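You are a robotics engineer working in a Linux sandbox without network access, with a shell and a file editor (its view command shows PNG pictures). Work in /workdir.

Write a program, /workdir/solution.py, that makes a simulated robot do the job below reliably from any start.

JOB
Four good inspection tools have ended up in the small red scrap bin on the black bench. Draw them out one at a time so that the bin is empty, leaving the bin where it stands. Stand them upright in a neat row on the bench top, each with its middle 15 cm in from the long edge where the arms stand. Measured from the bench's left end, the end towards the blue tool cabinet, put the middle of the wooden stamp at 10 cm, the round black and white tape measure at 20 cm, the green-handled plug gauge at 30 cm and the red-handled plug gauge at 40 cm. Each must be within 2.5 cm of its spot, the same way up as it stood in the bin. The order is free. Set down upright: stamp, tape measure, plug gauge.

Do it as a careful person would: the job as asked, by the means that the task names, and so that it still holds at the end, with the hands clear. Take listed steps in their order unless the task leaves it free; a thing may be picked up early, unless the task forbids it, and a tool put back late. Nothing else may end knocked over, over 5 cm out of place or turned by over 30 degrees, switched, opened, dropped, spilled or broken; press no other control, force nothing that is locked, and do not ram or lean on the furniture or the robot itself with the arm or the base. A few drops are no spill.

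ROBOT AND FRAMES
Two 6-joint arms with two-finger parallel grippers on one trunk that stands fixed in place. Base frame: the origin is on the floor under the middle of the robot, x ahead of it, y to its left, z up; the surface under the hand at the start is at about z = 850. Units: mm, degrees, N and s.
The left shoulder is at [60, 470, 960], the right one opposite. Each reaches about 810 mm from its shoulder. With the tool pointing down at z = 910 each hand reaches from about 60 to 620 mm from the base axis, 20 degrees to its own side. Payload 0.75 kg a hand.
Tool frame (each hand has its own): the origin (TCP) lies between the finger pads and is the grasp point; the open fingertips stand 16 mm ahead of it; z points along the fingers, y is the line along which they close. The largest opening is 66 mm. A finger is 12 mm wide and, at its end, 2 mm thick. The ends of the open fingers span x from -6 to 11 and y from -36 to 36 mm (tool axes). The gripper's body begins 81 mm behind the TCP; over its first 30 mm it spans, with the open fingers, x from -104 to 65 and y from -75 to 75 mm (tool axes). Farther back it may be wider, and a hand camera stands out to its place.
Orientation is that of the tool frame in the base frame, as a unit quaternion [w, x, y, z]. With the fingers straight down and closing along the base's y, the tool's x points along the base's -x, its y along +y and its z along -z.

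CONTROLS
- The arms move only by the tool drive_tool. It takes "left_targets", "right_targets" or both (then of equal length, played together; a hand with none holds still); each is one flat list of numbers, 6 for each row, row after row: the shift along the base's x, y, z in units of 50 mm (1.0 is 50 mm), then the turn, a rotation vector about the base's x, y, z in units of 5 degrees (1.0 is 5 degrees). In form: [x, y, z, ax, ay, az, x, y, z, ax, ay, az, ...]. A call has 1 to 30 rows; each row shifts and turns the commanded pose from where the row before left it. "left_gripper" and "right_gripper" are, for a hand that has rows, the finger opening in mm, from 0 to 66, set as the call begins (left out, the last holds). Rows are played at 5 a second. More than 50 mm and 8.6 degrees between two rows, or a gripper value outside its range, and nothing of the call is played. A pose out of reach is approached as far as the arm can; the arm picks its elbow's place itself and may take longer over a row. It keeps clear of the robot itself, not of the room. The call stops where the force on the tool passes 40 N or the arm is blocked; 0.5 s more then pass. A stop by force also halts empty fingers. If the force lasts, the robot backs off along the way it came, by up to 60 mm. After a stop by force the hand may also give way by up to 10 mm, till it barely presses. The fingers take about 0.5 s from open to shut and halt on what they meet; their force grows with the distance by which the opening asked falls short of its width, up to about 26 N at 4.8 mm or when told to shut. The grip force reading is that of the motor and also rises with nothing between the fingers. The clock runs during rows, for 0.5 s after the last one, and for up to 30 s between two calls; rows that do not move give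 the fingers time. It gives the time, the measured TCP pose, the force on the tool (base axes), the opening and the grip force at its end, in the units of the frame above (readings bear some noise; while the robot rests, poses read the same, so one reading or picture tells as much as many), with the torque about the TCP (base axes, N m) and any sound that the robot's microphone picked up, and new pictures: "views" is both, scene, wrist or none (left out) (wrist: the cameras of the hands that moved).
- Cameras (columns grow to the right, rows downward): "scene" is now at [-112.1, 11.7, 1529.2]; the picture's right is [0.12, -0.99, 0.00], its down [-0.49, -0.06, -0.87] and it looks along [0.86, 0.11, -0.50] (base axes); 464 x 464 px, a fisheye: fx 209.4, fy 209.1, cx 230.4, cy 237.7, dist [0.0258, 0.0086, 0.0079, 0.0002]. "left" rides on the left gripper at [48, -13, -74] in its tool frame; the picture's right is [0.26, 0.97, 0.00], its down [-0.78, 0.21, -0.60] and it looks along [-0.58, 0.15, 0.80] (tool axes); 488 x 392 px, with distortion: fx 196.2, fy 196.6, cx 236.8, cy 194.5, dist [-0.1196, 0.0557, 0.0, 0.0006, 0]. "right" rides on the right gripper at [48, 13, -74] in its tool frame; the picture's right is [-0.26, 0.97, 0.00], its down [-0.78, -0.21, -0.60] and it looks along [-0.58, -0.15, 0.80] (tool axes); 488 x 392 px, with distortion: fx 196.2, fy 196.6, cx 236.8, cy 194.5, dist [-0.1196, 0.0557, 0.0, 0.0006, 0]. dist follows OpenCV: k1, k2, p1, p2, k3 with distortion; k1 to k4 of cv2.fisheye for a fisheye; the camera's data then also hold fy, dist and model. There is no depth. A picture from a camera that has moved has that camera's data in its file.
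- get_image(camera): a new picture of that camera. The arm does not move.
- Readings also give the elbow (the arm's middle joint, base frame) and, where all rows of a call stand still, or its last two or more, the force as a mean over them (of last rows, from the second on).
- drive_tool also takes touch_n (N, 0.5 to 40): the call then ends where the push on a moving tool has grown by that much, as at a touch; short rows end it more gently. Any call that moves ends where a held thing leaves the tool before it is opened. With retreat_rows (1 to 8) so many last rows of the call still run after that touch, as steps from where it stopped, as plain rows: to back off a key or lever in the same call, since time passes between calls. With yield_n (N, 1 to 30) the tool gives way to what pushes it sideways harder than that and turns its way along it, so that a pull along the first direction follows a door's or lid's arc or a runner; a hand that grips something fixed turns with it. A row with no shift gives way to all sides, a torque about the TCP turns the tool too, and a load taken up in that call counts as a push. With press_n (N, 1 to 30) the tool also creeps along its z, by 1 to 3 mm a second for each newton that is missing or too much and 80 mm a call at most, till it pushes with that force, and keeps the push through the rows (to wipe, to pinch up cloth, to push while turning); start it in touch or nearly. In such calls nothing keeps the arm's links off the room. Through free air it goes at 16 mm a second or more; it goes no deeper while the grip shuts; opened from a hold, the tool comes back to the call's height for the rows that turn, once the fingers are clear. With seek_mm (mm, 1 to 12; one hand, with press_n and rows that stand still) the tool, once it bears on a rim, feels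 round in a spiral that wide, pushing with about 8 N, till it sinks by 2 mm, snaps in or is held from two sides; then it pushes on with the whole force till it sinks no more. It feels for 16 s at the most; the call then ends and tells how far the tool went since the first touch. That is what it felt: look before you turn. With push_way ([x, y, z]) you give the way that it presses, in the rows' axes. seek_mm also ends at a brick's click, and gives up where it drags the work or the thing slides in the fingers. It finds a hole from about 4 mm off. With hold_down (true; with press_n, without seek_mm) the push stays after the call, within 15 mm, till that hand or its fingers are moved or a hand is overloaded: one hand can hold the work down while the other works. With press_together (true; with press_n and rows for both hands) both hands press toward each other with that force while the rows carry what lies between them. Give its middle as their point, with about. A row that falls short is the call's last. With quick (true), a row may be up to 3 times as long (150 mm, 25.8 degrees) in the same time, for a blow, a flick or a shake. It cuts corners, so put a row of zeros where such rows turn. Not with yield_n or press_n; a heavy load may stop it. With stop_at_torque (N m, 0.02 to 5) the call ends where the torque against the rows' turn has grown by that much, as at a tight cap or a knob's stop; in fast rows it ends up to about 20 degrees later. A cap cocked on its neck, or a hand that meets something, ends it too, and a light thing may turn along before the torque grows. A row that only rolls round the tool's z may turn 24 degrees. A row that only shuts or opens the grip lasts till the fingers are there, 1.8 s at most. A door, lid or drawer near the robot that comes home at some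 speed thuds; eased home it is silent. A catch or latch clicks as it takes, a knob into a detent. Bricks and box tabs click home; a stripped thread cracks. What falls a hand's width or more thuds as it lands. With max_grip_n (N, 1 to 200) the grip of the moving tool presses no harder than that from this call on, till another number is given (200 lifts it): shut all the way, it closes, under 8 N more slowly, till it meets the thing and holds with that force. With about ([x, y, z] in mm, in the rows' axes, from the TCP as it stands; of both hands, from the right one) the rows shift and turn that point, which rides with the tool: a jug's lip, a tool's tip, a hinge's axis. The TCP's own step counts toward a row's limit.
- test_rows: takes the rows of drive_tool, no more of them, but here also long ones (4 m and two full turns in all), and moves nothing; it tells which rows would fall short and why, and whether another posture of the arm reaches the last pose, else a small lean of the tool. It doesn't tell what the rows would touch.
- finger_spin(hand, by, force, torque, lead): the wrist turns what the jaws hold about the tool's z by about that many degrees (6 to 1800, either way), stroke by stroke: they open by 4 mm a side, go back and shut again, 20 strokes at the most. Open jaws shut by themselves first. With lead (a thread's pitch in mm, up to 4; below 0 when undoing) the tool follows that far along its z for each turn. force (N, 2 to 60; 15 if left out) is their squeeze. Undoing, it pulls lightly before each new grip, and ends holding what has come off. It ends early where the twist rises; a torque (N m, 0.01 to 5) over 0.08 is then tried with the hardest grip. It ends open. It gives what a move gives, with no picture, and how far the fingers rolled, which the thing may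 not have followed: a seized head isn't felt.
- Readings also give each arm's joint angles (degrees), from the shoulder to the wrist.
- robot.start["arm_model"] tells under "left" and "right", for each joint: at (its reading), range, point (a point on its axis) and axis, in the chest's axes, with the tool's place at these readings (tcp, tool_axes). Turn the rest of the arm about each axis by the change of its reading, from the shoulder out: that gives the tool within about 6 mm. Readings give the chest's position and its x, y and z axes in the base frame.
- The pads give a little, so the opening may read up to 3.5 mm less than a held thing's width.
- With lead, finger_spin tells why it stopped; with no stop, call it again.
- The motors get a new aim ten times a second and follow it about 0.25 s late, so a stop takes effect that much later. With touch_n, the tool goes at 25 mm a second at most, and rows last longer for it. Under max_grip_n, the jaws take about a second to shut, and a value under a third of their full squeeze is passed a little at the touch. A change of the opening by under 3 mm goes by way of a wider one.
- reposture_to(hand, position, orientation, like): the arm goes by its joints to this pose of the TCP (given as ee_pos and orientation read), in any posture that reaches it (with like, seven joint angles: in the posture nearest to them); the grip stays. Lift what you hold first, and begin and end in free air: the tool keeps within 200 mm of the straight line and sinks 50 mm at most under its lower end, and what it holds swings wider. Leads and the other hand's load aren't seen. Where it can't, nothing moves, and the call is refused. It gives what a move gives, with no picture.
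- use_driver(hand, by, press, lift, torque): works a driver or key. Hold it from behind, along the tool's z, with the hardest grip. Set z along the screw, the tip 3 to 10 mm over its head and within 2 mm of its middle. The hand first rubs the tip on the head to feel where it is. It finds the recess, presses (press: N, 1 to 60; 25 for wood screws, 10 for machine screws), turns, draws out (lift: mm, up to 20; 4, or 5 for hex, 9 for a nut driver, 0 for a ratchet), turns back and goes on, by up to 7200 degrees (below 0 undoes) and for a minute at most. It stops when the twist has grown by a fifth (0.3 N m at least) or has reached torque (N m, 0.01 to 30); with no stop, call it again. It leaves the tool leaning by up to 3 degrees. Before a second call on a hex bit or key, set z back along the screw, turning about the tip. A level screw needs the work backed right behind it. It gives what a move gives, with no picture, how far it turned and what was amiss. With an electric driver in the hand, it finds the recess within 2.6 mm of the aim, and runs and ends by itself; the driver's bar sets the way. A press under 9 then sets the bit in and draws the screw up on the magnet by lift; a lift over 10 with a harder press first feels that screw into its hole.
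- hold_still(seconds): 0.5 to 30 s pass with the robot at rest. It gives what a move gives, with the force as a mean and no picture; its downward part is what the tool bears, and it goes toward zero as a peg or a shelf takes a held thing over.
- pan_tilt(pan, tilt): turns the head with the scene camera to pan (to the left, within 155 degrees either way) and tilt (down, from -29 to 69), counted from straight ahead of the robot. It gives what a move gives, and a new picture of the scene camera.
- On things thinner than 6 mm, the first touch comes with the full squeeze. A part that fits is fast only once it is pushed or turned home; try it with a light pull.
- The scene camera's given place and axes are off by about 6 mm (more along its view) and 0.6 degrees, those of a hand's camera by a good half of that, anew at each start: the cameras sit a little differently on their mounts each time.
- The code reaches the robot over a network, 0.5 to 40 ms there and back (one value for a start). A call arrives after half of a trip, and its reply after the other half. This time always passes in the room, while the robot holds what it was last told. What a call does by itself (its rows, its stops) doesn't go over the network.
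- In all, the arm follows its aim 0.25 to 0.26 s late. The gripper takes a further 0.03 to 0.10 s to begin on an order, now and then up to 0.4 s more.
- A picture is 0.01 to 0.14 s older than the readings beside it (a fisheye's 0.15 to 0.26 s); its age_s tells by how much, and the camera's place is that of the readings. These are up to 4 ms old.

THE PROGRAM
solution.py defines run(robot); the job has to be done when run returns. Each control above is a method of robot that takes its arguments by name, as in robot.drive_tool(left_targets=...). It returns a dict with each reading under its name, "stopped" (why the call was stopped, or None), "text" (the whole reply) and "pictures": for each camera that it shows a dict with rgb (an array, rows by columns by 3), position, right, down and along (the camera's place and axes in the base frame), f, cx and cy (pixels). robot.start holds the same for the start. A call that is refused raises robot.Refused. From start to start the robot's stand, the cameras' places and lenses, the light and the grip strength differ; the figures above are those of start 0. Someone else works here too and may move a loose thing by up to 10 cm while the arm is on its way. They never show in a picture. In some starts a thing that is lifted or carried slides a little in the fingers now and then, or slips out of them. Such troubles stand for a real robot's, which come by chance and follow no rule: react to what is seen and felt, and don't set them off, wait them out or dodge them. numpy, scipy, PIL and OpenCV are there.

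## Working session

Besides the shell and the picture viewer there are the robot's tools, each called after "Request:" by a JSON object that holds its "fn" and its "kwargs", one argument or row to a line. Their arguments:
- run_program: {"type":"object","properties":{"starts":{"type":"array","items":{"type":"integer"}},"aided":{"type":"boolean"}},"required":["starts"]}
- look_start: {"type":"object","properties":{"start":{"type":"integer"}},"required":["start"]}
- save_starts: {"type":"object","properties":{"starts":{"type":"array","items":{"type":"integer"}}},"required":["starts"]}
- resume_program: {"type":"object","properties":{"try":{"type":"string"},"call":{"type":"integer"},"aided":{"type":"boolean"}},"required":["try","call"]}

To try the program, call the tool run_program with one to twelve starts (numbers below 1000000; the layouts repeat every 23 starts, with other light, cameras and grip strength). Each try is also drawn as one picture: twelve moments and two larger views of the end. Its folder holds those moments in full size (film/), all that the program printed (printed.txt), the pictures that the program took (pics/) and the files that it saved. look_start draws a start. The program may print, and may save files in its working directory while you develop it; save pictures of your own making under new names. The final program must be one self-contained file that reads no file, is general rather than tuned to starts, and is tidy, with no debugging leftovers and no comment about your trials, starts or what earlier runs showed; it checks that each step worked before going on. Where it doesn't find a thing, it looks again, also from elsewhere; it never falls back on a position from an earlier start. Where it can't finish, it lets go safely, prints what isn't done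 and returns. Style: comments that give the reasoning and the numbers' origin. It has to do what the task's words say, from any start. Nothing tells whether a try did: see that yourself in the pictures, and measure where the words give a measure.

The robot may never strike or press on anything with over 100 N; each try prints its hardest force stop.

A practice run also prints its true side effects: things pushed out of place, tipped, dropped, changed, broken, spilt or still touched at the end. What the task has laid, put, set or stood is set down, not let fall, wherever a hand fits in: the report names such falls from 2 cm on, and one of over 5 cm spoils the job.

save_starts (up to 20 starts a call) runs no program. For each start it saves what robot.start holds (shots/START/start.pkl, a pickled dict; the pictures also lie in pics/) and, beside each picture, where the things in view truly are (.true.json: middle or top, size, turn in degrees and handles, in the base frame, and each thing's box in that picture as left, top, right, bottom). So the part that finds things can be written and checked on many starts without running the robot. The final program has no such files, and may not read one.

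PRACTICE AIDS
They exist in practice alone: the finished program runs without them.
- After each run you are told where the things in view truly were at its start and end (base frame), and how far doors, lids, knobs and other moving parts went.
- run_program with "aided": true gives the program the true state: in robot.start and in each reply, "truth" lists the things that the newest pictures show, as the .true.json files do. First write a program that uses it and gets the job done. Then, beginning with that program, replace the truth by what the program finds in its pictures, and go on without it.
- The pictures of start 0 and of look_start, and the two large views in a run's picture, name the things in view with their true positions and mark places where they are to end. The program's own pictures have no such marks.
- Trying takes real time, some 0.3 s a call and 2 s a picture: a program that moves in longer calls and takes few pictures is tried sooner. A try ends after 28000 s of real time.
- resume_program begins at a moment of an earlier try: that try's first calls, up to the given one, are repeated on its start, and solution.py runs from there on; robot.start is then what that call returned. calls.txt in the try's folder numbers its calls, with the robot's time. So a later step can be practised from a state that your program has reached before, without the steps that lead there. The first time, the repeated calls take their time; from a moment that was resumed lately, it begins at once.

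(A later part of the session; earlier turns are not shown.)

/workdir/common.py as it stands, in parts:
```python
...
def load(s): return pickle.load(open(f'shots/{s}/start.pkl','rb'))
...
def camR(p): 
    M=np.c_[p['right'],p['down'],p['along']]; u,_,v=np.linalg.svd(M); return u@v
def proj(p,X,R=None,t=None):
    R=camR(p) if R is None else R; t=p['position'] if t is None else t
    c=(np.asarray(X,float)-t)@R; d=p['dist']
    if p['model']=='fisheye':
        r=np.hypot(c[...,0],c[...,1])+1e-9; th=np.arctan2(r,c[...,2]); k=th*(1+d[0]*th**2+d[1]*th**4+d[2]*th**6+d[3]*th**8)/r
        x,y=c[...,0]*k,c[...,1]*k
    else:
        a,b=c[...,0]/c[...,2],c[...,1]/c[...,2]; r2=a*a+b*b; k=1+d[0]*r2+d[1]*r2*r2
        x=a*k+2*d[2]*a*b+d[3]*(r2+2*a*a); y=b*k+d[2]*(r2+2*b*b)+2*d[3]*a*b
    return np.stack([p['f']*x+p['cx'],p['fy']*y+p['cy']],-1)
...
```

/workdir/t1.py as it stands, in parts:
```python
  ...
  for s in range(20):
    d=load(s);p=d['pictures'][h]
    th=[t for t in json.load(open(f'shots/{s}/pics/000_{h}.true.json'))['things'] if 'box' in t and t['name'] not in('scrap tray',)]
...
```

Request:
{"fn": "run_program", "kwargs": {
  "starts": [0,1,2,3,4,5],
  "aided": true
}}

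```text
start 0: the program ran to its end; ended at 100 s after 50 calls; force stops 0; side effects: none; picture: runs/005_start0/film.png
truly, at the start (base frame, mm): rubber stamp middle [355.0, -170.0, 893.0], turned -90.0 degrees; bench front strip top [425.0, -450.0, 850.0], turned -90.0 degrees; tape measure middle [420.0, -170.0, 887.0], turned -90.0 degrees; green plug gauge middle [490.0, -140.0, 911.0], turned -90.0 degrees; red plug gauge middle [490.0, -200.0, 911.0], turned -90.0 degrees; scrap tray middle [430.0, -170.0, 912.0], turned -90.0 degrees; job card middle [630.0, 210.0, 851.0], turned -87.0 degrees; drilled flange middle [660.0, -100.0, 866.0], turned -145.0 degrees; scrubbing brush middle [647.0, -325.0, 892.0], turned 0.0 degrees
truly, at the end (base frame, mm): rubber stamp middle [355.0, -170.0, 893.0], turned -90.0 degrees; bench front strip top [425.0, -450.0, 850.0], turned -90.0 degrees; tape measure middle [420.0, -170.0, 887.0], turned -90.0 degrees; green plug gauge middle [490.0, -140.0, 911.0], turned -90.0 degrees; red plug gauge middle [490.0, -200.0, 911.0], turned -90.0 degrees; job card middle [630.0, 210.0, 851.0], turned -87.0 degrees; scrap tray middle [430.0, -170.0, 912.0], turned -90.0 degrees; scrubbing brush middle [647.0, -325.0, 892.0], turned 0.0 degrees; drilled flange middle [660.0, -100.0, 866.0], turned -145.0 degrees; bolt middle [745.0, 150.0, 857.0], turned -66.0 degrees; turned flange middle [660.0, -550.0, 866.0], turned -100.0 degrees
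-1.3  -2.7 -10.5] [-0.5  1.1  0.3] [10.5, 17.0, 3.8] 66.1  48.6 
25  r [350.   0. 940.] err [-0.8 -2.7 -0.9] [ 0.   1.5 -0.3] [-16.2, -26.7, -6.5] 66.1  51.0 
26  r [ 350.    0. 1000.] err [ -0.3   2.4 -19.8] [-1.6  2.4 -0.1] [18.1, 26.8, 7.2] 66.1  52.3 
27  r [ 450.    0. 1020.] err [-2.4 -0.4 -2.6] [0.1 0.9 0.6] [-19.7, -22.2, -9.3] 66.1  54.5 
28  r [ 400.  -50. 1080.] err [  4.1   1.6 -14.6] [-0.8  1.   0.4] [13.3, 15.3, 4.3] 66.1  56.2 
29  r [ 300. -420. 1100.] err [2.7 0.1 2.3] [ 0.6 -0.2  0.1] [12.2, 3.8, 5.8] 66.1  59.7 
30  l [ 380.  350. 1100.] err [-0.2  4.3  4.7] [-0.5 -0.3  0.3] [-14.8, 5.0, -9.8] 66.1  62.1 
31  l [ 400.  250. 1100.] err [2.3 1.4 5.9] [-0.3 -0.3  0.4] [-20.2, 10.7, -12.6] 66.1  63.8 
32  l [ 400.  250. 1080.] err [ 4.2 -0.4 -5.1] [0.2 1.4 0. ] [16.8, -9.1, 8.6] 66.1  65.4 
33  l [ 450.  300. 1000.] err [-1.4 -0.3  7.3] [-0.7 -0.2  0. ] [2.5, -1.7, 6.8] 66.1  67.1 
34  l [450. 300. 940.] err [-0.9  0.   8.5] [-0.7 -0.2  0. ] [2.1, -2.3, 6.2] 66.1  68.5 
35  l [ 450.  200. 1020.] err [-2.2  0.5  3.9] [ 0.  -0.4  0.1] [-15.6, 11.6, -7.9] 66.1  70.4 
36  l [ 450.  200. 1050.] err [-1.3 -0.6  3.1] [-0.6  0.1  0.1] [-15.8, 10.1, -7.4] 66.1  72.3 
37  l [ 450.  200. 1050.] err [ 1.2 -1.4 -8.7] [ 0.3  1.9 -0.1] [15.3, -10.6, 5.0] 66.1  74.3 
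38  l [ 450.  200. 1050.] err [-1.   0.1  2.7] [-0.8  0.7  0.3] [-15.7, 10.0, -8.7] 66.1  76.0 
39  l [ 450.  200. 1050.] err [-0.7  0.9  3. ] [-0.   1.8  0.3] [-7.0, 4.8, -1.5] 66.1  78.2 
40  l [450. 200. 940.] err [ 1.5 -0.2  6. ] [-0.2  1.4  0.2] [2.4, -0.8, 6.4] 66.1  79.9 
41  l [ 400.  200. 1080.] err [-1.1 -0.1  3.7] [-0.5  1.6  0.6] [-17.3, 17.3, -11.7] 66.1  81.9 
42  l [ 400.  200. 1080.] err [ 2.8 -2.9 -8.3] [1.8 3.  0.2] [17.2, -14.8, 8.4] 66.1  84.0 
43  l [450. 100. 980.] err [0.1 3.4 4.7] [-0.7  1.2 -0.5] [0.5, 1.0, 3.8] 66.1  86.8 
44  l [ 360.   50. 1060.] err [ 2.2  1.4 -8. ] [ 0.2  1.5 -0.1] [-7.1, 9.7, -9.7] 66.1  88.7 
45  l [ 350.    0. 1010.] err [0.9 2.2 2.4] [0.2 1.4 0.3] [-15.1, 23.0, -10.3] 66.1  90.5 
46  l [350.   0. 940.] err [-0.2  3.1  2.6] [-0.2  1.6  0.2] [-12.7, 20.6, -4.3] 66.1  92.0 
47  l [360.   0. 960.] err [ -0.2   0.6 -16.5] [ 1.4  1.8 -0.3] [13.1, -19.9, 1.4] 66.1  94.4 
48  l [ 360.    0. 1030.] err [  0.9  -0.9 -13.6] [ 1.2  1.4 -0.1] [-4.8, 8.3, -8.5] 66.1  95.9 
49  l [ 360.   50. 1020.] err [-3.   0.3  1.2] [ 0.1 -0.1 -0.2] [-13.4, 18.9, -8.9] 66.1  98.0 
50  l [ 360.  150. 1080.] err [ 4.2 -5.2 -8.3] [0.6 0.8 0.1] [15.5, -16.0, 6.5] 66.1  99.8

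start 1: the program ran to its end; ended at 99 s after 50 calls; force stops 0; side effects: none; picture: runs/005_start1/film.png
truly, at the start (base frame, mm): rubber stamp middle [255.0, -170.0, 893.0], turned -90.0 degrees; bench front strip top [325.0, -450.0, 850.0], turned -90.0 degrees; tape measure middle [320.0, -170.0, 887.0], turned -90.0 degrees; green plug gauge middle [390.0, -140.0, 911.0], turned -90.0 degrees; red plug gauge middle [390.0, -200.0, 911.0], turned -90.0 degrees; scrap tray middle [330.0, -170.0, 912.0], turned -90.0 degrees; job card middle [530.0, 210.0, 851.0], turned -87.0 degrees; drilled flange middle [560.0, -100.0, 866.0], turned -145.0 degrees; scrubbing brush middle [547.0, -325.0, 892.0], turned 0.0 degrees; bolt middle [645.0, 150.0, 857.0], turned -66.0 degrees; bolt middle [675.0, 85.0, 857.0], turned -128.0 degrees; bolt middle [715.0, 160.0, 857.0], turned -98.0 degrees; ink pad middle [718.0, -90.0, 858.0], turned 180.0 degrees; bronze bush middle [700.0, -275.0, 864.0], turned -90.0 degrees
truly, at the end (base frame, mm): rubber stamp middle [255.0, -170.0, 893.0], turned -90.0 degrees; bench front strip top [325.0, -450.0, 850.0], turned -90.0 degrees; tape measure middle [320.0, -170.0, 887.0], turned -90.0 degrees; green plug gauge middle [390.0, -140.0, 911.0], turned -90.0 degrees; red plug gauge middle [390.0, -200.0, 911.0], turned -90.0 degrees; scrap tray middle [330.0, -170.0, 912.0], turned -90.0 degrees; scrubbing brush middle [547.0, -325.0, 892.0], turned 0.0 degrees; job card middle [530.0, 210.0, 851.0], turned -87.0 degrees; turned flange middle [560.0, -550.0, 866.0], turned -100.0 degrees; drilled flange middle [560.0, -100.0, 866.0], turned -145.0 degrees; bolt middle [645.0, 150.0, 857.0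], turned -66.0 degrees
  0. 940.] err [-1.6 -1.8  4.4] [0.6 0.4 0.2] [0.7, 3.4, 6.8] 66.0  48.1 
25  r [250.   0. 940.] err [-1.  -3.3  1.2] [-0.2  1.4 -0.2] [-8.7, -22.9, -5.5] 66.0  50.4 
26  r [ 250.    0. 1000.] err [  0.3  -0.1 -13.8] [-1.6  1.9  0.2] [9.4, 22.9, 3.9] 66.0  51.7 
27  r [ 350.    0. 1020.] err [ -3.3  -1.5 -14.7] [-1.2  1.7  0.8] [-1.0, -2.4, -4.5] 66.0  53.9 
28  r [ 300.  -50. 1080.] err [  4.4   4.  -11.2] [-1.   0.7  0.6] [10.0, 19.8, 7.8] 66.0  55.6 
29  r [ 300. -420. 1100.] err [3.6 0.1 0.1] [0.5 0.1 0.1] [11.3, 3.3, 5.4] 66.0  59.1 
30  l [ 280.  350. 1100.] err [-0.7  5.   5.3] [-0.8 -0.4  0.4] [-10.6, 5.3, -8.8] 66.0  61.1 
31  l [ 300.  250. 1100.] err [-1.6  5.7  2.6] [-0.4 -0.1  0.3] [-11.3, 9.4, -8.0] 66.0  62.8 
32  l [ 300.  250. 1080.] err [ 2.5 -0.3 -1.7] [ 0.   0.6 -0.1] [10.7, -8.2, 4.5] 66.0  64.4 
33  l [ 350.  300. 1000.] err [0.4 0.6 8.2] [-0.9 -0.7 -0.1] [0.3, -1.7, 6.0] 66.0  66.1 
34  l [350. 300. 940.] err [1.2 1.6 8.5] [-0.9 -0.7 -0.1] [1.4, -2.4, 6.5] 66.0  67.4 
35  l [ 350.  200. 1020.] err [-0.9  3.7  2.8] [ 0.5 -0.6 -0. ] [-8.0, 9.6, -4.9] 66.0  69.4 
36  l [ 350.  200. 1050.] err [-1.6  1.6 -2. ] [-0.1  0.3  0.1] [-7.8, 6.1, -6.5] 66.0  71.3 
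37  l [ 350.  200. 1050.] err [ 1.4 -0.5 -4.2] [ 0.1  1.4 -0.1] [11.2, -10.0, 5.3] 66.0  73.2 
38  l [ 350.  200. 1050.] err [-2.4  1.6  2.6] [-0.9  0.6 -0. ] [-12.4, 9.4, -8.1] 66.0  75.0 
39  l [ 350.  200. 1050.] err [-2.4  1.6  2.5] [-0.3  1.5  0.3] [-11.5, 10.6, -8.3] 66.0  77.1 
40  l [350. 200. 940.] err [ 0.2 -0.7  7.4] [-0.6  1.   0.4] [1.3, -1.1, 5.8] 66.0  78.9 
41  l [ 300.  200. 1080.] err [-1.7  2.4  6.4] [-0.4  1.5  0.3] [-8.9, 14.0, -9.7] 66.0  80.8 
42  l [ 300.  200. 1080.] err [ 2.4 -2.3 -3.4] [ 1.6  2.6 -0. ] [10.6, -12.7, 6.7] 66.0  83.0 
43  l [350. 100. 980.] err [-0.6  2.5  7.4] [-0.8  0.6 -0.3] [0.4, -0.7, 5.4] 66.0  85.7 
44  l [ 260.   50. 1060.] err [1.3 2.7 2.9] [-0.5  0.6 -0. ] [-8.3, 16.6, -9.5] 66.0  87.6 
45  l [ 250.    0. 1010.] err [-0.1  2.5  0.1] [0.5 1.1 0.3] [-7.1, 18.0, -5.0] 66.0  89.4 
46  l [250.   0. 940.] err [0.1 3.  4.3] [-0.7  1.1 -0. ] [2.6, -2.5, 5.5] 66.0  90.9 
47  l [260.   0. 960.] err [  0.4   0.9 -14.2] [ 1.4  0.9 -0.2] [7.6, -19.3, 0.8] 66.0  93.3 
48  l [ 260.    0. 1030.] err [  0.3   1.4 -17.4] [ 1.8  1.  -0.1] [0.2, 1.9, -8.8] 66.0  94.8 
49  l [ 260.   50. 1020.] err [  1.2  -1.  -11.6] [ 1.   0.1 -0.2] [10.0, -20.3, 4.0] 66.0  97.0 
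50  l [ 260.  150. 1080.] err [ 1.8 -1.5 -4.5] [0.9 0.2 0.1] [9.7, -15.4, 5.9] 66.0  98.7

start 2: the program ran to its end; ended at 99 s after 50 calls; force stops 0; side effects: none; picture: runs/005_start2/film.png
truly, at the start (base frame, mm): rubber stamp middle [305.0, -170.0, 893.0], turned -90.0 degrees; bench front strip top [375.0, -450.0, 850.0], turned -90.0 degrees; tape measure middle [370.0, -170.0, 887.0], turned -90.0 degrees; green plug gauge middle [440.0, -140.0, 911.0], turned -90.0 degrees; red plug gauge middle [440.0, -200.0, 911.0], turned -90.0 degrees; scrap tray middle [380.0, -170.0, 912.0], turned -90.0 degrees; job card middle [580.0, 210.0, 851.0], turned -87.0 degrees; drilled flange middle [610.0, -100.0, 866.0], turned -145.0 degrees; bolt middle [695.0, 150.0, 857.0], turned -66.0 degrees; scrubbing brush middle [597.0, -325.0, 892.0], turned 0.0 degrees; bolt middle [725.0, 85.0, 857.0], turned -128.0 degrees
truly, at the end (base frame, mm): rubber stamp middle [305.0, -170.0, 893.0], turned -90.0 degrees; bench front strip top [375.0, -450.0, 850.0], turned -90.0 degrees; tape measure middle [370.0, -170.0, 887.0], turned -90.0 degrees; green plug gauge middle [440.0, -140.0, 911.0], turned -90.0 degrees; red plug gauge middle [440.0, -200.0, 911.0], turned -90.0 degrees; scrap tray middle [380.0, -170.0, 912.0], turned -90.0 degrees; job card middle [580.0, 210.0, 851.0], turned -87.0 degrees; scrubbing brush middle [597.0, -325.0, 892.0], turned 0.0 degrees; turned flange middle [610.0, -550.0, 866.0], turned -100.0 degrees; drilled flange middle [610.0, -100.0, 866.0], turned -145.0 degrees; bolt middle [695.0, 150.0, 857.0], turned -66.0 degrees
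40.] err [-1.3 -2.5  6.2] [ 0.6  0.5 -0. ] [1.6, 3.5, 6.2] 66.0  48.3 
25  r [300.   0. 940.] err [-2.1 -3.1  1.4] [-0.1  1.4 -0.2] [-11.8, -21.7, -4.4] 66.0  50.6 
26  r [ 300.    0. 1000.] err [ -0.4  -0.5 -17.2] [-2.  2.  0.] [12.9, 22.7, 3.7] 66.0  52.0 
27  r [ 400.    0. 1020.] err [-2.7 -1.9 -4.8] [-0.4  1.4  0.9] [-10.9, -15.3, -4.5] 66.0  54.1 
28  r [ 350.  -50. 1080.] err [  4.5   2.4 -13.5] [-0.9  0.9  0.4] [13.2, 18.3, 5.6] 66.0  55.8 
29  r [ 300. -420. 1100.] err [5.1 1.  3.4] [0.9 0.2 0.1] [11.2, 3.5, 5.0] 66.0  59.4 
30  l [ 330.  350. 1100.] err [-1.3  3.9  3. ] [-0.8 -0.2  0.4] [-13.3, 4.6, -9.1] 66.0  61.5 
31  l [ 350.  250. 1100.] err [-0.7  2.   4.9] [-0.5 -0.2  0.4] [-14.5, 9.4, -11.2] 66.0  63.2 
32  l [ 350.  250. 1080.] err [ 2.  -1.1 -3.3] [0.2 0.9 0.2] [13.8, -9.1, 6.2] 66.0  64.8 
33  l [ 400.  300. 1000.] err [-2.4 -0.7  7.7] [-0.8 -0.5  0.1] [0.2, -0.8, 6.3] 66.0  66.5 
34  l [400. 300. 940.] err [-2.6 -0.2  9.4] [-0.8 -0.6  0.1] [0.9, -2.5, 6.9] 66.0  67.9 
35  l [ 400.  200. 1020.] err [-1.5  2.2  2.8] [ 0.2 -0.8  0.2] [-12.8, 11.3, -7.5] 66.0  69.8 
36  l [ 400.  200. 1050.] err [-1.9  0.7 -0.1] [-0.3  0.   0. ] [-11.7, 8.0, -9.1] 66.0  71.7 
37  l [ 400.  200. 1050.] err [ 0.7 -1.  -7. ] [ 0.3  1.3 -0.4] [12.2, -10.9, 5.4] 66.0  73.7 
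38  l [ 400.  200. 1050.] err [-2.4  0.7  2.8] [-1.   0.4  0.3] [-14.7, 11.3, -8.9] 66.0  75.4 
39  l [ 400.  200. 1050.] err [-1.9  0.6  3.4] [-0.5  1.6  0.2] [-14.4, 10.6, -8.1] 66.0  77.5 
40  l [400. 200. 940.] err [-1.8  1.2  8.1] [-0.6  1.3  0.2] [2.5, -2.1, 6.9] 66.0  79.3 
41  l [ 350.  200. 1080.] err [0.2 2.1 1.6] [-0.3  1.4  0.5] [-12.0, 15.1, -10.2] 66.0  81.2 
42  l [ 350.  200. 1080.] err [ 1.5 -2.3 -5.2] [1.4 2.7 0.1] [13.7, -14.5, 7.9] 66.0  83.4 
43  l [400. 100. 980.] err [-0.3  2.7  6.1] [-0.9  0.5 -0.4] [3.0, -1.1, 6.2] 66.0  86.1 
44  l [ 310.   50. 1060.] err [0.4 2.1 1.7] [-0.6  0.6 -0.4] [-8.5, 18.0, -9.8] 66.0  88.1 
45  l [ 300.    0. 1010.] err [1.4 3.1 0.2] [0.2 1.1 0.2] [-10.8, 20.3, -7.5] 66.0  89.8 
46  l [300.   0. 940.] err [-0.1  3.1  0.5] [-0.2  1.4  0.2] [-9.5, 21.6, -3.6] 66.0  91.3 
47  l [310.   0. 960.] err [  0.4   1.9 -15.4] [ 1.3  1.2 -0.2] [4.7, -9.2, -3.3] 66.0  93.7 
48  l [ 310.    0. 1030.] err [  1.7  -0.  -15.2] [1.6 1.1 0. ] [-1.4, 3.7, -7.6] 66.0  95.2 
49  l [ 310.   50. 1020.] err [-0.6 -2.  -5. ] [ 0.5  0.  -0.5] [-1.0, 1.6, -2.8] 66.0  97.4 
50  l [ 310.  150. 1080.] err [ 2.9 -3.3 -6.5] [ 0.7 -0.   0.2] [13.2, -15.7, 6.1] 66.0  99.1

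start 3: the program ran to its end; ended at 99 s after 50 calls; force stops 0; side effects: none; picture: runs/005_start3/film.png
truly, at the start (base frame, mm): rubber stamp middle [355.0, -170.0, 893.0], turned -90.0 degrees; bench front strip top [425.0, -450.0, 850.0], turned -90.0 degrees; tape measure middle [420.0, -170.0, 887.0], turned -90.0 degrees; green plug gauge middle [490.0, -140.0, 911.0], turned -90.0 degrees; red plug gauge middle [490.0, -200.0, 911.0], turned -90.0 degrees; scrap tray middle [430.0, -170.0, 912.0], turned -90.0 degrees; scrubbing brush middle [647.0, -325.0, 892.0], turned 0.0 degrees; drilled flange middle [660.0, -100.0, 866.0], turned -145.0 degrees; job card middle [630.0, 210.0, 851.0], turned -87.0 degrees
truly, at the end (base frame, mm): rubber stamp middle [355.0, -170.0, 893.0], turned -90.0 degrees; bench front strip top [425.0, -450.0, 850.0], turned -90.0 degrees; tape measure middle [420.0, -170.0, 887.0], turned -90.0 degrees; green plug gauge middle [490.0, -140.0, 911.0], turned -90.0 degrees; red plug gauge middle [490.0, -200.0, 911.0], turned -90.0 degrees; job card middle [630.0, 210.0, 851.0], turned -87.0 degrees; scrap tray middle [430.0, -170.0, 912.0], turned -90.0 degrees; scrubbing brush middle [647.0, -325.0, 892.0], turned 0.0 degrees; washer middle [675.0, 335.0, 851.0], turned -90.0 degrees; drilled flange middle [660.0, -100.0, 866.0], turned -145.0 degrees; bolt middle [745.0, 150.0, 857.0], turned -66.0 degrees; turned flange middle [660.0, -550.0, 866.0], turned -100.0 degrees
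0.4 -0.9 -7. ] [-0.5  0.9  0.1] [9.6, 14.8, 4.7] 66.0  47.7 
25  r [350.   0. 940.] err [ 0.7 -2.4 -0.5] [ 0.2  1.2 -0.2] [-16.6, -27.6, -6.9] 66.0  50.0 
26  r [ 350.    0. 1000.] err [  1.4   1.2 -20.1] [-1.8  2.3  0.2] [16.2, 24.7, 5.3] 66.0  51.4 
27  r [ 450.    0. 1020.] err [ 0.5  0.3 -3.4] [0.4 0.6 0.6] [9.1, 11.0, 8.5] 66.0  53.5 
28  r [ 400.  -50. 1080.] err [  5.2   3.9 -16.9] [-0.9  1.   0.3] [15.0, 19.0, 6.2] 66.0  55.2 
29  r [ 300. -420. 1100.] err [5.1 0.7 2.1] [0.5 0.  0.2] [12.7, 4.5, 7.7] 66.0  58.7 
30  l [ 380.  350. 1100.] err [-1.1  2.3  3.7] [-0.5 -0.1  0.3] [-17.0, 6.1, -12.5] 66.0  61.0 
31  l [ 400.  250. 1100.] err [-0.4  2.4  3. ] [-0.4  0.   0.4] [-21.8, 11.2, -14.1] 66.0  62.8 
32  l [ 400.  250. 1080.] err [ 3.1 -0.4 -5.7] [ 0.1  1.1 -0.1] [18.0, -9.9, 9.3] 66.0  64.3 
33  l [ 450.  300. 1000.] err [-1.4 -0.1  8.3] [-0.7 -0.5  0. ] [3.5, -2.9, 7.2] 66.0  66.0 
34  l [450. 300. 940.] err [-1.6  0.3  7.4] [-0.7 -0.5  0.1] [4.3, -2.1, 6.4] 66.0  67.3 
35  l [ 450.  200. 1020.] err [-2.   1.3  1.2] [ 0.  -0.4  0.1] [-18.6, 14.1, -9.0] 66.0  69.3 
36  l [ 450.  200. 1050.] err [-1.9  0.8  1.2] [-0.2  0.3  0.3] [-17.3, 11.4, -9.0] 66.0  71.4 
37  l [ 450.  200. 1050.] err [ 1.5 -1.3 -9.3] [ 0.4  1.8 -0.4] [16.3, -11.4, 6.4] 66.0  73.3 
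38  l [ 450.  200. 1050.] err [-1.9  1.1  1.1] [-0.5  1.1  0.1] [-21.4, 12.8, -10.9] 66.0  75.1 
39  l [ 450.  200. 1050.] err [-0.9  1.3  1.1] [0.2 1.9 0.3] [-21.9, 12.8, -12.2] 66.0  77.2 
40  l [450. 200. 940.] err [-0.7  1.5  6. ] [-0.   1.6  0.3] [1.8, -2.4, 6.7] 66.0  78.9 
41  l [ 400.  200. 1080.] err [-0.1  1.7  1.4] [-0.1  1.5  0.7] [-19.0, 18.3, -14.3] 66.0  80.8 
42  l [ 400.  200. 1080.] err [ 2.4 -1.5 -7.4] [1.8 3.  0.3] [16.5, -13.8, 9.0] 66.0  83.0 
43  l [450. 100. 980.] err [0.  2.3 3.7] [-0.7  0.9 -0.3] [6.9, -5.1, 7.0] 66.0  85.7 
44  l [ 360.   50. 1060.] err [ 1.1  1.3 -4.1] [ 0.2  1.3 -0. ] [-12.4, 17.6, -12.0] 66.0  87.6 
45  l [ 350.    0. 1010.] err [1.  2.4 0.1] [0.5 1.2 0.3] [-17.2, 25.7, -10.7] 66.0  89.4 
46  l [350.   0. 940.] err [-1.2  3.5  0.6] [0.2 1.6 0.2] [-16.4, 26.8, -6.8] 66.0  90.9 
47  l [360.   0. 960.] err [  0.    2.  -17.1] [ 1.1  1.6 -0.3] [12.4, -20.0, 1.9] 66.0  93.2 
48  l [ 360.    0. 1030.] err [  0.6   2.2 -15.3] [ 1.1  1.4 -0.1] [-6.1, 10.3, -10.1] 66.0  94.7 
49  l [ 360.   50. 1020.] err [-1.2  1.5  0.9] [ 0.  -0.2 -0.3] [-12.0, 15.8, -8.3] 66.0  96.9 
50  l [ 360.  150. 1080.] err [ 3.4 -3.7 -8.9] [0.6 0.6 0.2] [16.3, -16.5, 8.4] 66.0  98.6

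start 4: the program ran to its end; ended at 98 s after 50 calls; force stops 0; side effects: none; picture: runs/005_start4/film.png
truly, at the start (base frame, mm): rubber stamp middle [255.0, -170.0, 893.0], turned -90.0 degrees; bench front strip top [325.0, -450.0, 850.0], turned -90.0 degrees; tape measure middle [320.0, -170.0, 887.0], turned -90.0 degrees; green plug gauge middle [390.0, -140.0, 911.0], turned -90.0 degrees; red plug gauge middle [390.0, -200.0, 911.0], turned -90.0 degrees; scrap tray middle [330.0, -170.0, 912.0], turned -90.0 degrees; scrubbing brush middle [547.0, -325.0, 892.0], turned 0.0 degrees; drilled flange middle [560.0, -100.0, 866.0], turned -145.0 degrees; job card middle [530.0, 210.0, 851.0], turned -87.0 degrees; washer middle [575.0, 335.0, 851.0], turned -90.0 degrees; bolt middle [645.0, 150.0, 857.0], turned -66.0 degrees; bronze bush middle [700.0, -275.0, 864.0], turned -90.0 degrees; bronze bush middle [700.0, -317.0, 864.0], turned -70.0 degrees; bolt middle [675.0, 85.0, 857.0], turned -128.0 degrees; bronze bush middle [700.0, -359.0, 864.0], turned -50.0 degrees; ink pad middle [718.0, -90.0, 858.0], turned 180.0 degrees
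truly, at the end (base frame, mm): rubber stamp middle [255.0, -170.0, 893.0], turned -90.0 degrees; bench front strip top [325.0, -450.0, 850.0], turned -90.0 degrees; tape measure middle [320.0, -170.0, 887.0], turned -90.0 degrees; green plug gauge middle [390.0, -140.0, 911.0], turned -90.0 degrees; red plug gauge middle [390.0, -200.0, 911.0], turned -90.0 degrees; scrap tray middle [330.0, -170.0, 912.0], turned -90.0 degrees; scrubbing brush middle [547.0, -325.0, 892.0], turned 0.0 degrees; job card middle [530.0, 210.0, 851.0], turned -87.0 degrees; turned flange middle [560.0, -550.0, 866.0], turned -100.0 degrees; drilled flange middle [560.0, -100.0, 866.0], turned -145.0 degrees; bolt middle [645.0, 150.0, 857.0], turned -66.0 degrees
r [-0.4 -0.1  6.2] [ 0.8 -0.1  0.4] [2.1, 4.3, 7.3] 66.0  47.6 
25  r [250.   0. 940.] err [-0.7 -3.3  0.9] [-0.2  1.1 -0.2] [-10.7, -21.7, -5.3] 66.0  50.0 
26  r [ 250.    0. 1000.] err [  0.1  -0.2 -16.1] [-1.6  1.7  0.3] [10.2, 23.8, 5.5] 66.0  51.3 
27  r [ 350.    0. 1020.] err [  0.1  -1.6 -12.7] [-0.8  1.   0.6] [-6.0, -12.1, -7.4] 66.0  53.4 
28  r [ 300.  -50. 1080.] err [  3.5   2.3 -13.3] [-0.9  0.6  0.2] [7.6, 12.1, 1.4] 66.0  55.2 
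29  r [ 300. -420. 1100.] err [3.2 0.1 1.2] [ 0.3 -0.1  0. ] [11.6, 3.6, 4.6] 66.0  58.7 
30  l [ 280.  350. 1100.] err [-1.7  2.5  4. ] [-0.6 -0.1  0.5] [-10.2, 5.3, -7.5] 66.0  60.6 
31  l [ 300.  250. 1100.] err [-0.9  4.4  4.3] [-0.3  0.   0.5] [-11.8, 9.9, -10.2] 66.0  62.4 
32  l [ 300.  250. 1080.] err [ 3.2 -1.  -0.6] [ 0.1  0.7 -0.1] [12.5, -8.8, 7.6] 66.0  63.9 
33  l [ 350.  300. 1000.] err [-1.3  0.7 10. ] [-0.8 -0.7 -0.2] [1.5, -2.1, 7.8] 66.0  65.6 
34  l [350. 300. 940.] err [0.2 0.7 8.8] [-0.8 -0.7 -0.2] [1.0, -1.5, 6.4] 66.0  67.0 
35  l [ 350.  200. 1020.] err [-2.9  3.4  2.3] [ 0.2 -0.5 -0.2] [-11.4, 11.7, -7.1] 66.0  68.9 
36  l [ 350.  200. 1050.] err [-1.5  2.   1.1] [-0.2 -0.1  0.3] [-10.8, 11.1, -8.7] 66.0  70.9 
37  l [ 350.  200. 1050.] err [ 0.8 -0.7 -4.1] [ 0.1  1.2 -0.3] [11.3, -12.2, 6.5] 66.0  72.8 
38  l [ 350.  200. 1050.] err [-2.   1.8  2.8] [-0.5  0.7  0.2] [-13.1, 11.2, -9.8] 66.0  74.5 
39  l [ 350.  200. 1050.] err [-2.3  2.2  2.3] [-0.1  1.7  0.2] [-12.9, 12.1, -8.3] 66.0  76.7 
40  l [350. 200. 940.] err [-1.   1.3  5.8] [-0.6  1.2 -0. ] [2.7, -3.3, 7.1] 66.0  78.4 
41  l [ 300.  200. 1080.] err [-1.4  1.3  3.6] [-0.3  1.6  0.4] [-9.2, 15.7, -10.6] 66.0  80.3 
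42  l [ 300.  200. 1080.] err [ 2.  -2.8 -3.6] [1.8 2.2 0.1] [11.5, -14.7, 7.7] 66.0  82.5 
43  l [350. 100. 980.] err [0.  2.3 8.4] [-1.   0.7 -0.2] [2.2, -1.2, 6.7] 66.0  85.2 
44  l [ 260.   50. 1060.] err [-0.3  2.6  2.3] [-0.4  0.7  0.1] [-8.2, 18.3, -10.2] 66.0  87.2 
45  l [ 250.    0. 1010.] err [-0.3  4.4  0.9] [0.4 1.3 0.1] [-9.0, 21.4, -6.0] 66.0  88.9 
46  l [250.   0. 940.] err [1.5 6.1 2.3] [-0.2  1.3 -0. ] [0.3, 3.2, 3.8] 66.0  90.5 
47  l [260.   0. 960.] err [  1.5   1.4 -13.3] [ 1.2  1.1 -0.1] [8.6, -21.2, 1.7] 66.0  92.8 
48  l [ 260.    0. 1030.] err [  0.8   1.7 -18.2] [1.9 1.  0.2] [-0.4, 2.4, -10.3] 66.0  94.3 
49  l [ 260.   50. 1020.] err [-0.6 -2.  -9.7] [ 1.3  0.1 -0.3] [5.9, -13.6, 0.7] 66.0  96.5 
50  l [ 260.  150. 1080.] err [ 2.5 -3.6 -4.8] [ 0.7  0.3 -0.1] [7.1, -11.9, 2.2] 66.0  98.2

start 5: the program ran to its end; ended at 98 s after 50 calls; force stops 0; side effects: none; picture: runs/005_start5/film.png
truly, at the start (base frame, mm): rubber stamp middle [305.0, -170.0, 893.0], turned -90.0 degrees; bench front strip top [375.0, -450.0, 850.0], turned -90.0 degrees; tape measure middle [370.0, -170.0, 887.0], turned -90.0 degrees; green plug gauge middle [440.0, -140.0, 911.0], turned -90.0 degrees; red plug gauge middle [440.0, -200.0, 911.0], turned -90.0 degrees; scrap tray middle [380.0, -170.0, 912.0], turned -90.0 degrees; job card middle [580.0, 210.0, 851.0], turned -87.0 degrees; drilled flange middle [610.0, -100.0, 866.0], turned -145.0 degrees; scrubbing brush middle [597.0, -325.0, 892.0], turned 0.0 degrees; bolt middle [695.0, 150.0, 857.0], turned -66.0 degrees; bolt middle [725.0, 85.0, 857.0], turned -128.0 degrees
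truly, at the end (base frame, mm): rubber stamp middle [305.0, -170.0, 893.0], turned -90.0 degrees; bench front strip top [375.0, -450.0, 850.0], turned -90.0 degrees; tape measure middle [370.0, -170.0, 887.0], turned -90.0 degrees; green plug gauge middle [440.0, -140.0, 911.0], turned -90.0 degrees; red plug gauge middle [440.0, -200.0, 911.0], turned -90.0 degrees; scrap tray middle [380.0, -170.0, 912.0], turned -90.0 degrees; job card middle [580.0, 210.0, 851.0], turned -87.0 degrees; scrubbing brush middle [597.0, -325.0, 892.0], turned 0.0 degrees; turned flange middle [610.0, -550.0, 866.0], turned -100.0 degrees; drilled flange middle [610.0, -100.0, 866.0], turned -145.0 degrees; bolt middle [695.0, 150.0, 857.0], turned -66.0 degrees
 -2.1  3.4] [0.5 0.2 0.5] [0.1, 0.2, 4.2] 66.0  47.7 
25  r [300.   0. 940.] err [ 0.5 -3.5 -0.4] [-0.1  1.1 -0.5] [-9.6, -18.1, -2.7] 66.0  50.0 
26  r [ 300.    0. 1000.] err [ -0.4   2.3 -17.9] [-2.1  2.1  0.3] [12.7, 22.2, 4.1] 66.0  51.4 
27  r [ 400.    0. 1020.] err [ -2.1  -1.3 -10.2] [-0.6  1.2  0.7] [-9.3, -13.0, -5.9] 66.0  53.5 
28  r [ 350.  -50. 1080.] err [  2.9   4.9 -16.2] [-0.8  0.8  0.4] [12.4, 19.5, 7.0] 66.0  55.2 
29  r [ 300. -420. 1100.] err [ 4.6 -0.5  0. ] [ 0.6  0.1 -0.1] [12.0, 3.9, 7.6] 66.0  58.7 
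30  l [ 330.  350. 1100.] err [-1.5  2.9  4.4] [-0.6 -0.3  0.3] [-12.1, 5.3, -10.5] 66.0  60.8 
31  l [ 350.  250. 1100.] err [ 0.2 -0.6  1.7] [-0.5 -0.3  0.3] [-15.2, 10.5, -11.1] 66.0  62.5 
32  l [ 350.  250. 1080.] err [ 1.5 -2.1 -3.5] [0.3 0.9 0.1] [14.0, -9.9, 7.8] 66.0  64.1 
33  l [ 400.  300. 1000.] err [-1.3  1.5  8.3] [-0.7 -0.6  0.1] [2.5, -2.4, 7.2] 66.0  65.8 
34  l [400. 300. 940.] err [1.5 0.9 5.2] [-0.7 -0.6  0.1] [2.1, -1.2, 6.9] 66.0  67.1 
35  l [ 400.  200. 1020.] err [-1.5  1.7  3.9] [ 0.2 -0.5  0.2] [-12.8, 12.7, -7.2] 66.0  69.0 
36  l [ 400.  200. 1050.] err [-1.7  0.2  2. ] [-0.2 -0.1  0.2] [-12.0, 10.1, -8.5] 66.0  71.0 
37  l [ 400.  200. 1050.] err [ 1.2 -0.2 -7.1] [ 0.4  1.4 -0.2] [13.8, -11.5, 6.7] 66.0  72.9 
38  l [ 400.  200. 1050.] err [-2.2  1.   2.3] [-0.7  0.8  0.3] [-14.8, 10.1, -9.3] 66.0  74.6 
39  l [ 400.  200. 1050.] err [-2.6  1.   2.8] [-0.1  1.7  0.2] [-6.3, 4.9, -1.1] 66.0  76.7 
40  l [400. 200. 940.] err [-4.6  3.1  5.3] [-0.5  1.1  0.2] [2.1, -3.4, 6.4] 66.0  78.5 
41  l [ 350.  200. 1080.] err [-2.9  2.8  3.2] [-0.4  1.8  0.6] [-12.8, 14.8, -10.6] 66.0  80.4 
42  l [ 350.  200. 1080.] err [ 1.7 -3.1 -4.9] [1.8 2.7 0.2] [13.4, -14.2, 8.7] 66.0  82.5 
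43  l [400. 100. 980.] err [-0.8  2.5  5.2] [-1.   0.6 -0.1] [2.8, -1.5, 6.4] 66.0  85.2 
44  l [ 310.   50. 1060.] err [-0.7  0.9  1.6] [-0.7  1.   0. ] [-10.4, 17.7, -10.8] 66.0  87.1 
45  l [ 300.    0. 1010.] err [-0.4  4.1  1.1] [0.3 1.1 0.2] [-10.9, 21.2, -7.5] 66.0  88.8 
46  l [300.   0. 940.] err [ 1.2  3.7 -0.1] [-0.   1.3  0.2] [-11.5, 23.6, -5.7] 66.0  90.4 
47  l [310.   0. 960.] err [  0.5   2.3 -15.1] [ 1.3  1.2 -0. ] [10.3, -19.2, 1.1] 66.0  92.7 
48  l [ 310.    0. 1030.] err [  1.3   0.8 -15.9] [1.5 1.2 0.2] [-2.5, 4.8, -8.6] 66.0  94.2 
49  l [ 310.   50. 1020.] err [-1.5 -1.  -6.7] [ 0.6 -0.1 -0.5] [1.1, -2.4, -2.0] 66.0  96.3 
50  l [ 310.  150. 1080.] err [-1.  -4.7 -6.3] [0.6 0.4 0.2] [8.2, -10.2, 2.5] 66.0  98.1
```

```bash
cd /workdir; cat >> common.py <<'E'
def rays(p,uv):
    uv=np.asarray(uv,float).reshape(-1,1,2); K=np.array([[p['f'],0,p['cx']],[0,p['fy'],p['cy']],[0,0,1]])
    if p['model']=='fisheye': n=cv2.fisheye.undistortPoints(uv,K,np.array(p['dist'],float))
    else: n=cv2.undistortPointsIter(uv,K,np.array(p['dist'],float),None,None,(3,50,1e-6))
    v=np.c_[n[:,0],np.ones(len(n))]; return v/np.linalg.norm(v,axis=1)[:,None]
E
cat > sfm.py <<'E'
from common import *
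import sys
from scipy.sparse import lil_matrix, coo_matrix
def feats(p,mask):
    g=cv2.cvtColor(p['rgb'],cv2.COLOR_RGB2GRAY).astype(np.float32)
    g=(np.sqrt(g/255)*255).astype(np.uint8)
    k,d=cv2.SIFT_create(1500,3,0.012,12,1.4,enable_precise_upscale=True).detectAndCompute(g,mask)
    d=np.sqrt(d/d.sum(1,keepdims=True))
    return np.array([a.pt for a in k]),d
def tri(C,D):
    A=np.eye(3)-D[:,:,None]*D[:,None,:]
    return np.linalg.solve(A.sum(0)+1e-9*np.eye(3),np.einsum('nij,nj->i',A,C))
def ba(P,Rs,ts,X,oi,oj,uv,iters=25,wp=(1/15,1/5),sc=0.7):
    R0=np.array([camR(p) for p in P]); t0=np.array([p['position'] for p in P]); n=len(P); p=P[0]
    def pr(c): return proj(p,c,np.eye(3),np.zeros(3))
    for it in range(iters):
        d=X[oj]-ts[oi]; c=np.einsum('nij,ni->nj',Rs[oi],d); u=pr(c); r=u-uv
        Jc=np.stack([(pr(c+e*1e-3)-u)/1e-3 for e in np.eye(3)],-1)
        JX=np.einsum('nak,nik->nai',Jc,Rs[oi]); JP=np.concatenate([-JX,np.cross(JX,d[:,None,:])*np.pi/180],-1)
        e=np.linalg.norm(r,axis=1); s=max(sc,20*0.7**it); w=1/(1+(e/s)**2)*(c[:,2]>10)/0.25
        U=np.zeros((n,6,6)); np.add.at(U,oi,np.einsum('n,nai,naj->nij',w,JP,JP))
        V=np.zeros((len(X),3,3)); np.add.at(V,oj,np.einsum('n,nai,naj->nij',w,JX,JX)); V+=np.eye(3)*(1e-6+1e-4*np.trace(V,axis1=1,axis2=2))[:,None,None]
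        W=np.zeros((n,6,len(X),3)); W[oi,:,oj,:]=np.einsum('n,nai,naj->nij',w,JP,JX)
        gp=np.zeros((n,6)); np.add.at(gp,oi,np.einsum('n,nai,na->ni',w,JP,r)); gx=np.zeros((len(X),3)); np.add.at(gx,oj,np.einsum('n,nai,na->ni',w,JX,r))
        ww=np.repeat(wp,3)**2; dev=np.c_[ts-t0,np.degrees(Rot.from_matrix(Rs@R0.transpose(0,2,1)).as_rotvec())]
        U+=np.diag(ww); gp+=dev*ww
        Vi=np.linalg.inv(V); W=W.reshape(n*6,-1,3); Y=np.einsum('pja,jab->pjb',W,Vi).reshape(n*6,-1); W=W.reshape(n*6,-1)
        from scipy.linalg import block_diag
        S=block_diag(*U)-Y@W.T; dp=-np.linalg.solve(S,gp.ravel()-Y@gx.ravel())
        X=X-np.einsum('jab,jb->ja',Vi,gx+(W.T@dp).reshape(-1,3)); dp=dp.reshape(n,6)
        ts=ts+dp[:,:3]; Rs=Rot.from_rotvec(np.radians(dp[:,3:])).as_matrix()@Rs
    return Rs,ts,X,e
def main(path):
    L=pickle.load(open(path+'/log.pkl','rb'))
    V=[(h,r) for h,_,r in L if h in('left','right') and h in r['pictures']]
    P=[r['pictures'][h] for h,r in V]; M={}
    for h in ('left','right'):
        st=np.array([cv2.GaussianBlur(r['pictures'][h]['rgb'].max(2),(0,0),1.5) for g,r in V if g==h])
        m=(st.max(0)<1.25*np.percentile(st[:,:100],50)).astype(np.uint8); m[:120]=0
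        M[h]=(1-cv2.dilate(m,np.ones((9,9))))*255
    F=[feats(p,M[h]) for p,(h,_) in zip(P,V)]; B=[rays(p,f[0]) for p,f in zip(P,F)]
    par={}
    def find(a):
        while par.setdefault(a,a)!=a: a=par[a]
        return a
    for i in range(len(P)):
        for j in range(i):
            a=B[i]@camR(P[i]).T; b=B[j]@camR(P[j]).T
            if P[i]['along']@P[j]['along']<0.45: continue
            S=F[i][1]@F[j][1].T; m=S.argmax(1); s2=np.partition(S,-2,1)[:,-2:]; ii=np.arange(len(m))
            ok=(S.argmax(0)[m]==ii)&(np.sqrt(np.maximum(1-s2[:,1],0))<0.8*np.sqrt(1-s2[:,0]+1e-6))&(np.linalg.norm(F[i][0]-F[j][0][m],axis=1)>3)
            ii=ii[ok]; m=m[ok]
            if len(ii)<15: continue
            E,inl=cv2.findEssentialMat(B[i][ii,:2]/B[i][ii,2:],B[j][m,:2]/B[j][m,2:],np.eye(3),cv2.RANSAC,0.999,1.2/196)
            if inl is None or inl.sum()<14: continue
            for x,y in zip(ii[inl[:,0]>0],m[inl[:,0]>0]): par[find((i,x))]=find((j,y))
    T={}
    for a in list(par): T.setdefault(find(a),[]).append(a)
    T=[t for t in T.values() if len(t)>=3 and len({a for a,_ in t})==len(t)]
    X=[];oi=[];oj=[];uv=[]
    for t in T:
        C=np.array([P[i]['position'] for i,_ in t]); D=np.array([camR(P[i])@B[i][k] for i,k in t]); x=tri(C,D)
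        if ((x-C)*D).sum(1).min()<60: x=C[0]+D[0]*(min(1500,(C[0,2]-850)/-D[0,2]) if D[0,2]<0 else 1500)
        for i,k in t: oi.append(i);oj.append(len(X));uv.append(F[i][0][k])
        X.append(x)
    oi,oj,uv,X=map(np.array,(oi,oj,uv,X))
    Rs,ts,X,e=ba(P,np.array([camR(p) for p in P]),np.array([p['position'] for p in P]),X,oi,oj,uv,40)
    print(path,len(X),len(e),np.median(e),(e<1.5).mean())
    pickle.dump(dict(V=V,Rs=Rs,ts=ts,X=X,oi=oi,oj=oj,uv=uv,e=e),open(path+'/sfm.pkl','wb'))
    if len(sys.argv)==2:
      for i,(h,r) in enumerate(V):
        dR=Rs[i]@camR(P[i]).T; tcp=np.array(r[h+'_ee_pos'])
        print(i,h[0],tcp.round(),((oi==i)&(e<1.5)).sum(),'rot',np.degrees(Rot.from_matrix(dR).as_rotvec()).round(1),'tcp',(ts[i]+dR@(tcp-P[i]['position'])-tcp).round(1))
if __name__=='__main__':
    for a in sys.argv[1:]: main(a)
E
time python3 sfm.py runs/005_start0
```

```text
runs/005_start0 1164 5069 0.3057052267270658 0.8500690471493392
0 r [ 379. -320. 1105.] 58 rot [ 1.5 -0.3  1. ] tcp [-2.4  5.3 -2.2]
1 r [ 378. -252. 1105.] 100 rot [ 1.4 -0.3  1. ] tcp [-1.9  4.3 -2.1]
2 r [ 398. -174. 1084.] 143 rot [ 1.6 -0.3  1.1] tcp [-1.6  1.9 -1.5]
3 r [ 401. -169. 1052.] 146 rot [ 1.1 -0.1  1.1] tcp [-0.5  2.8  0.2]
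4 r [ 436. -171. 1021.] 159 rot [ 1.1 -0.2  1. ] tcp [-1.2  2.   0.7]
5 r [ 441. -169. 1048.] 141 rot [ 0.5 -0.2  0.9] tcp [-1.1  1.4  0.5]
6 r [ 488. -142. 1020.] 97 rot [ 0.6 -0.5  0.9] tcp [-1.7  3.3  2.6]
7 r [ 493. -200. 1008.] 96 rot [ 0.7 -0.5  0.8] tcp [-2.4  4.7  2.8]
8 r [ 421. -173. 1062.] 123 rot [ 1.3 -0.1  1.1] tcp [-1.7  4.2 -0.4]
9 r [ 421. -172. 1061.] 99 rot [ 1.3 -0.1  1. ] tcp [-3.3  6.2 -0.5]
10 r [ 420. -171. 1062.] 79 rot [1.5 0.2 1.1] tcp [-5.   6.8 -0.4]
11 r [ 420. -170. 1003.] 59 rot [1.3 0.1 1. ] tcp [-4.7  7.9  0.7]
12 r [ 356. -170. 1001.] 30 rot [1.1 0.3 1.1] tcp [-3.2  7.6  2.1]
13 r [ 417. -172. 1059.] 66 rot [1.2 0.9 1. ] tcp [-5.3  5.6 -1.7]
14 r [ 422. -168. 1070.] 47 rot [ 1.5 -0.4  1. ] tcp [-4.4  7.8  1.8]
15 r [ 420. -171. 1062.] 35 rot [0.9 0.9 1. ] tcp [-6.4  7.4  1. ]
16 r [ 422. -169. 1051.] 72 rot [ 0.8 -0.1  1.1] tcp [-2.5 -0.6 -0.1]
17 r [ 420. -169. 1054.] 13 rot [1.4 1.3 0.9] tcp [-1.9  3.9 21.1]
18 r [ 380. -101. 1059.] 143 rot [ 1.  -0.1  1.1] tcp [0.4 1.2 0.6]
19 r [ 361.   -2. 1047.] 137 rot [ 0.7 -0.2  1.2] tcp [1.6 3.1 2.4]
20 r [359.  -3. 930.] 79 rot [ 0.6 -0.2  0.9] tcp [2.4 3.7 4.4]
21 r [349.  -3. 939.] 53 rot [1.  0.3 1. ] tcp [-1.   5.5  3.5]
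22 r [350.   2. 980.] 43 rot [1.1 0.3 1.1] tcp [-0.7  5.7  3.7]
23 r [ 448.   -0. 1017.] 94 rot [ 0.9 -0.3  1.1] tcp [0.1 2.6 3.6]
24 l [ 380.  354. 1105.] 65 rot [-0.8 -0.5  0.2] tcp [ 2.  -5.1 -1.6]
25 l [ 402.  251. 1106.] 120 rot [-0.9 -0.2 -0.1] tcp [ 1.  -3.5 -1.6]
26 l [ 404.  250. 1075.] 140 rot [-1.1 -0.1  0.1] tcp [ 3.2 -3.3 -0.1]
27 l [ 449.  300. 1007.] 120 rot [-0.8 -0.2  0.4] tcp [ 4.3 -5.   2.2]
28 l [449. 300. 948.] 97 rot [-0.8 -0.2  0.6] tcp [ 4.2 -4.5  2.8]
29 l [ 448.  200. 1024.] 94 rot [-0.7  0.2  0.2] tcp [ 2.  -0.8  0.5]
30 l [ 449.  199. 1053.] 131 rot [-1.  -0.   0.1] tcp [ 2.4 -2.9  0.1]
31 l [ 451.  199. 1041.] 91 rot [-1.3  0.1  0.3] tcp [ 3.6 -5.9  2.8]
32 l [ 449.  200. 1053.] 114 rot [-1.2 -0.   0.1] tcp [ 0.9 -6.3  0.7]
33 l [ 449.  201. 1053.] 85 rot [-1.4  0.4 -0. ] tcp [-1.2 -7.   0.9]
34 l [452. 200. 946.] 47 rot [-1.3  0.3  0.5] tcp [-1.4 -6.8  2.2]
35 l [ 399.  200. 1084.] 81 rot [-1.2  0.3 -0.2] tcp [-1.5 -4.3 -2.4]
36 l [ 403.  197. 1072.] 48 rot [-1.1  0.4  0. ] tcp [-4.9 -6.4  0.4]
37 l [450. 103. 985.] 128 rot [-1.3  0.3  0.4] tcp [ 0.3 -6.4  3. ]
38 l [ 362.   51. 1052.] 160 rot [-1.2  0.6  0. ] tcp [ 0.  -4.2  0.6]
39 l [ 351.    2. 1012.] 45 rot [-1.2  0.7 -0. ] tcp [-3.7 -4.3  0.5]
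40 l [350.   3. 943.] 45 rot [-1.4  1.3  0.2] tcp [-2.2 -2.3  1.3]
41 l [360.   1. 944.] 114 rot [-1.1  0.7  0.4] tcp [ 1.4 -2.1  1.6]
42 l [ 361.   -1. 1016.] 142 rot [-1.1  0.6  0. ] tcp [ 1.2 -2.3  0.6]
43 l [ 357.   50. 1021.] 178 rot [-1.   0.6 -0. ] tcp [1.9 0.6 0.2]
44 l [ 364.  145. 1072.] 152 rot [-1.   0.3  0. ] tcp [ 1.6 -1.1 -0.6]
real	1m37.881s
user	2m38.249s
sys	0m0.507s
```

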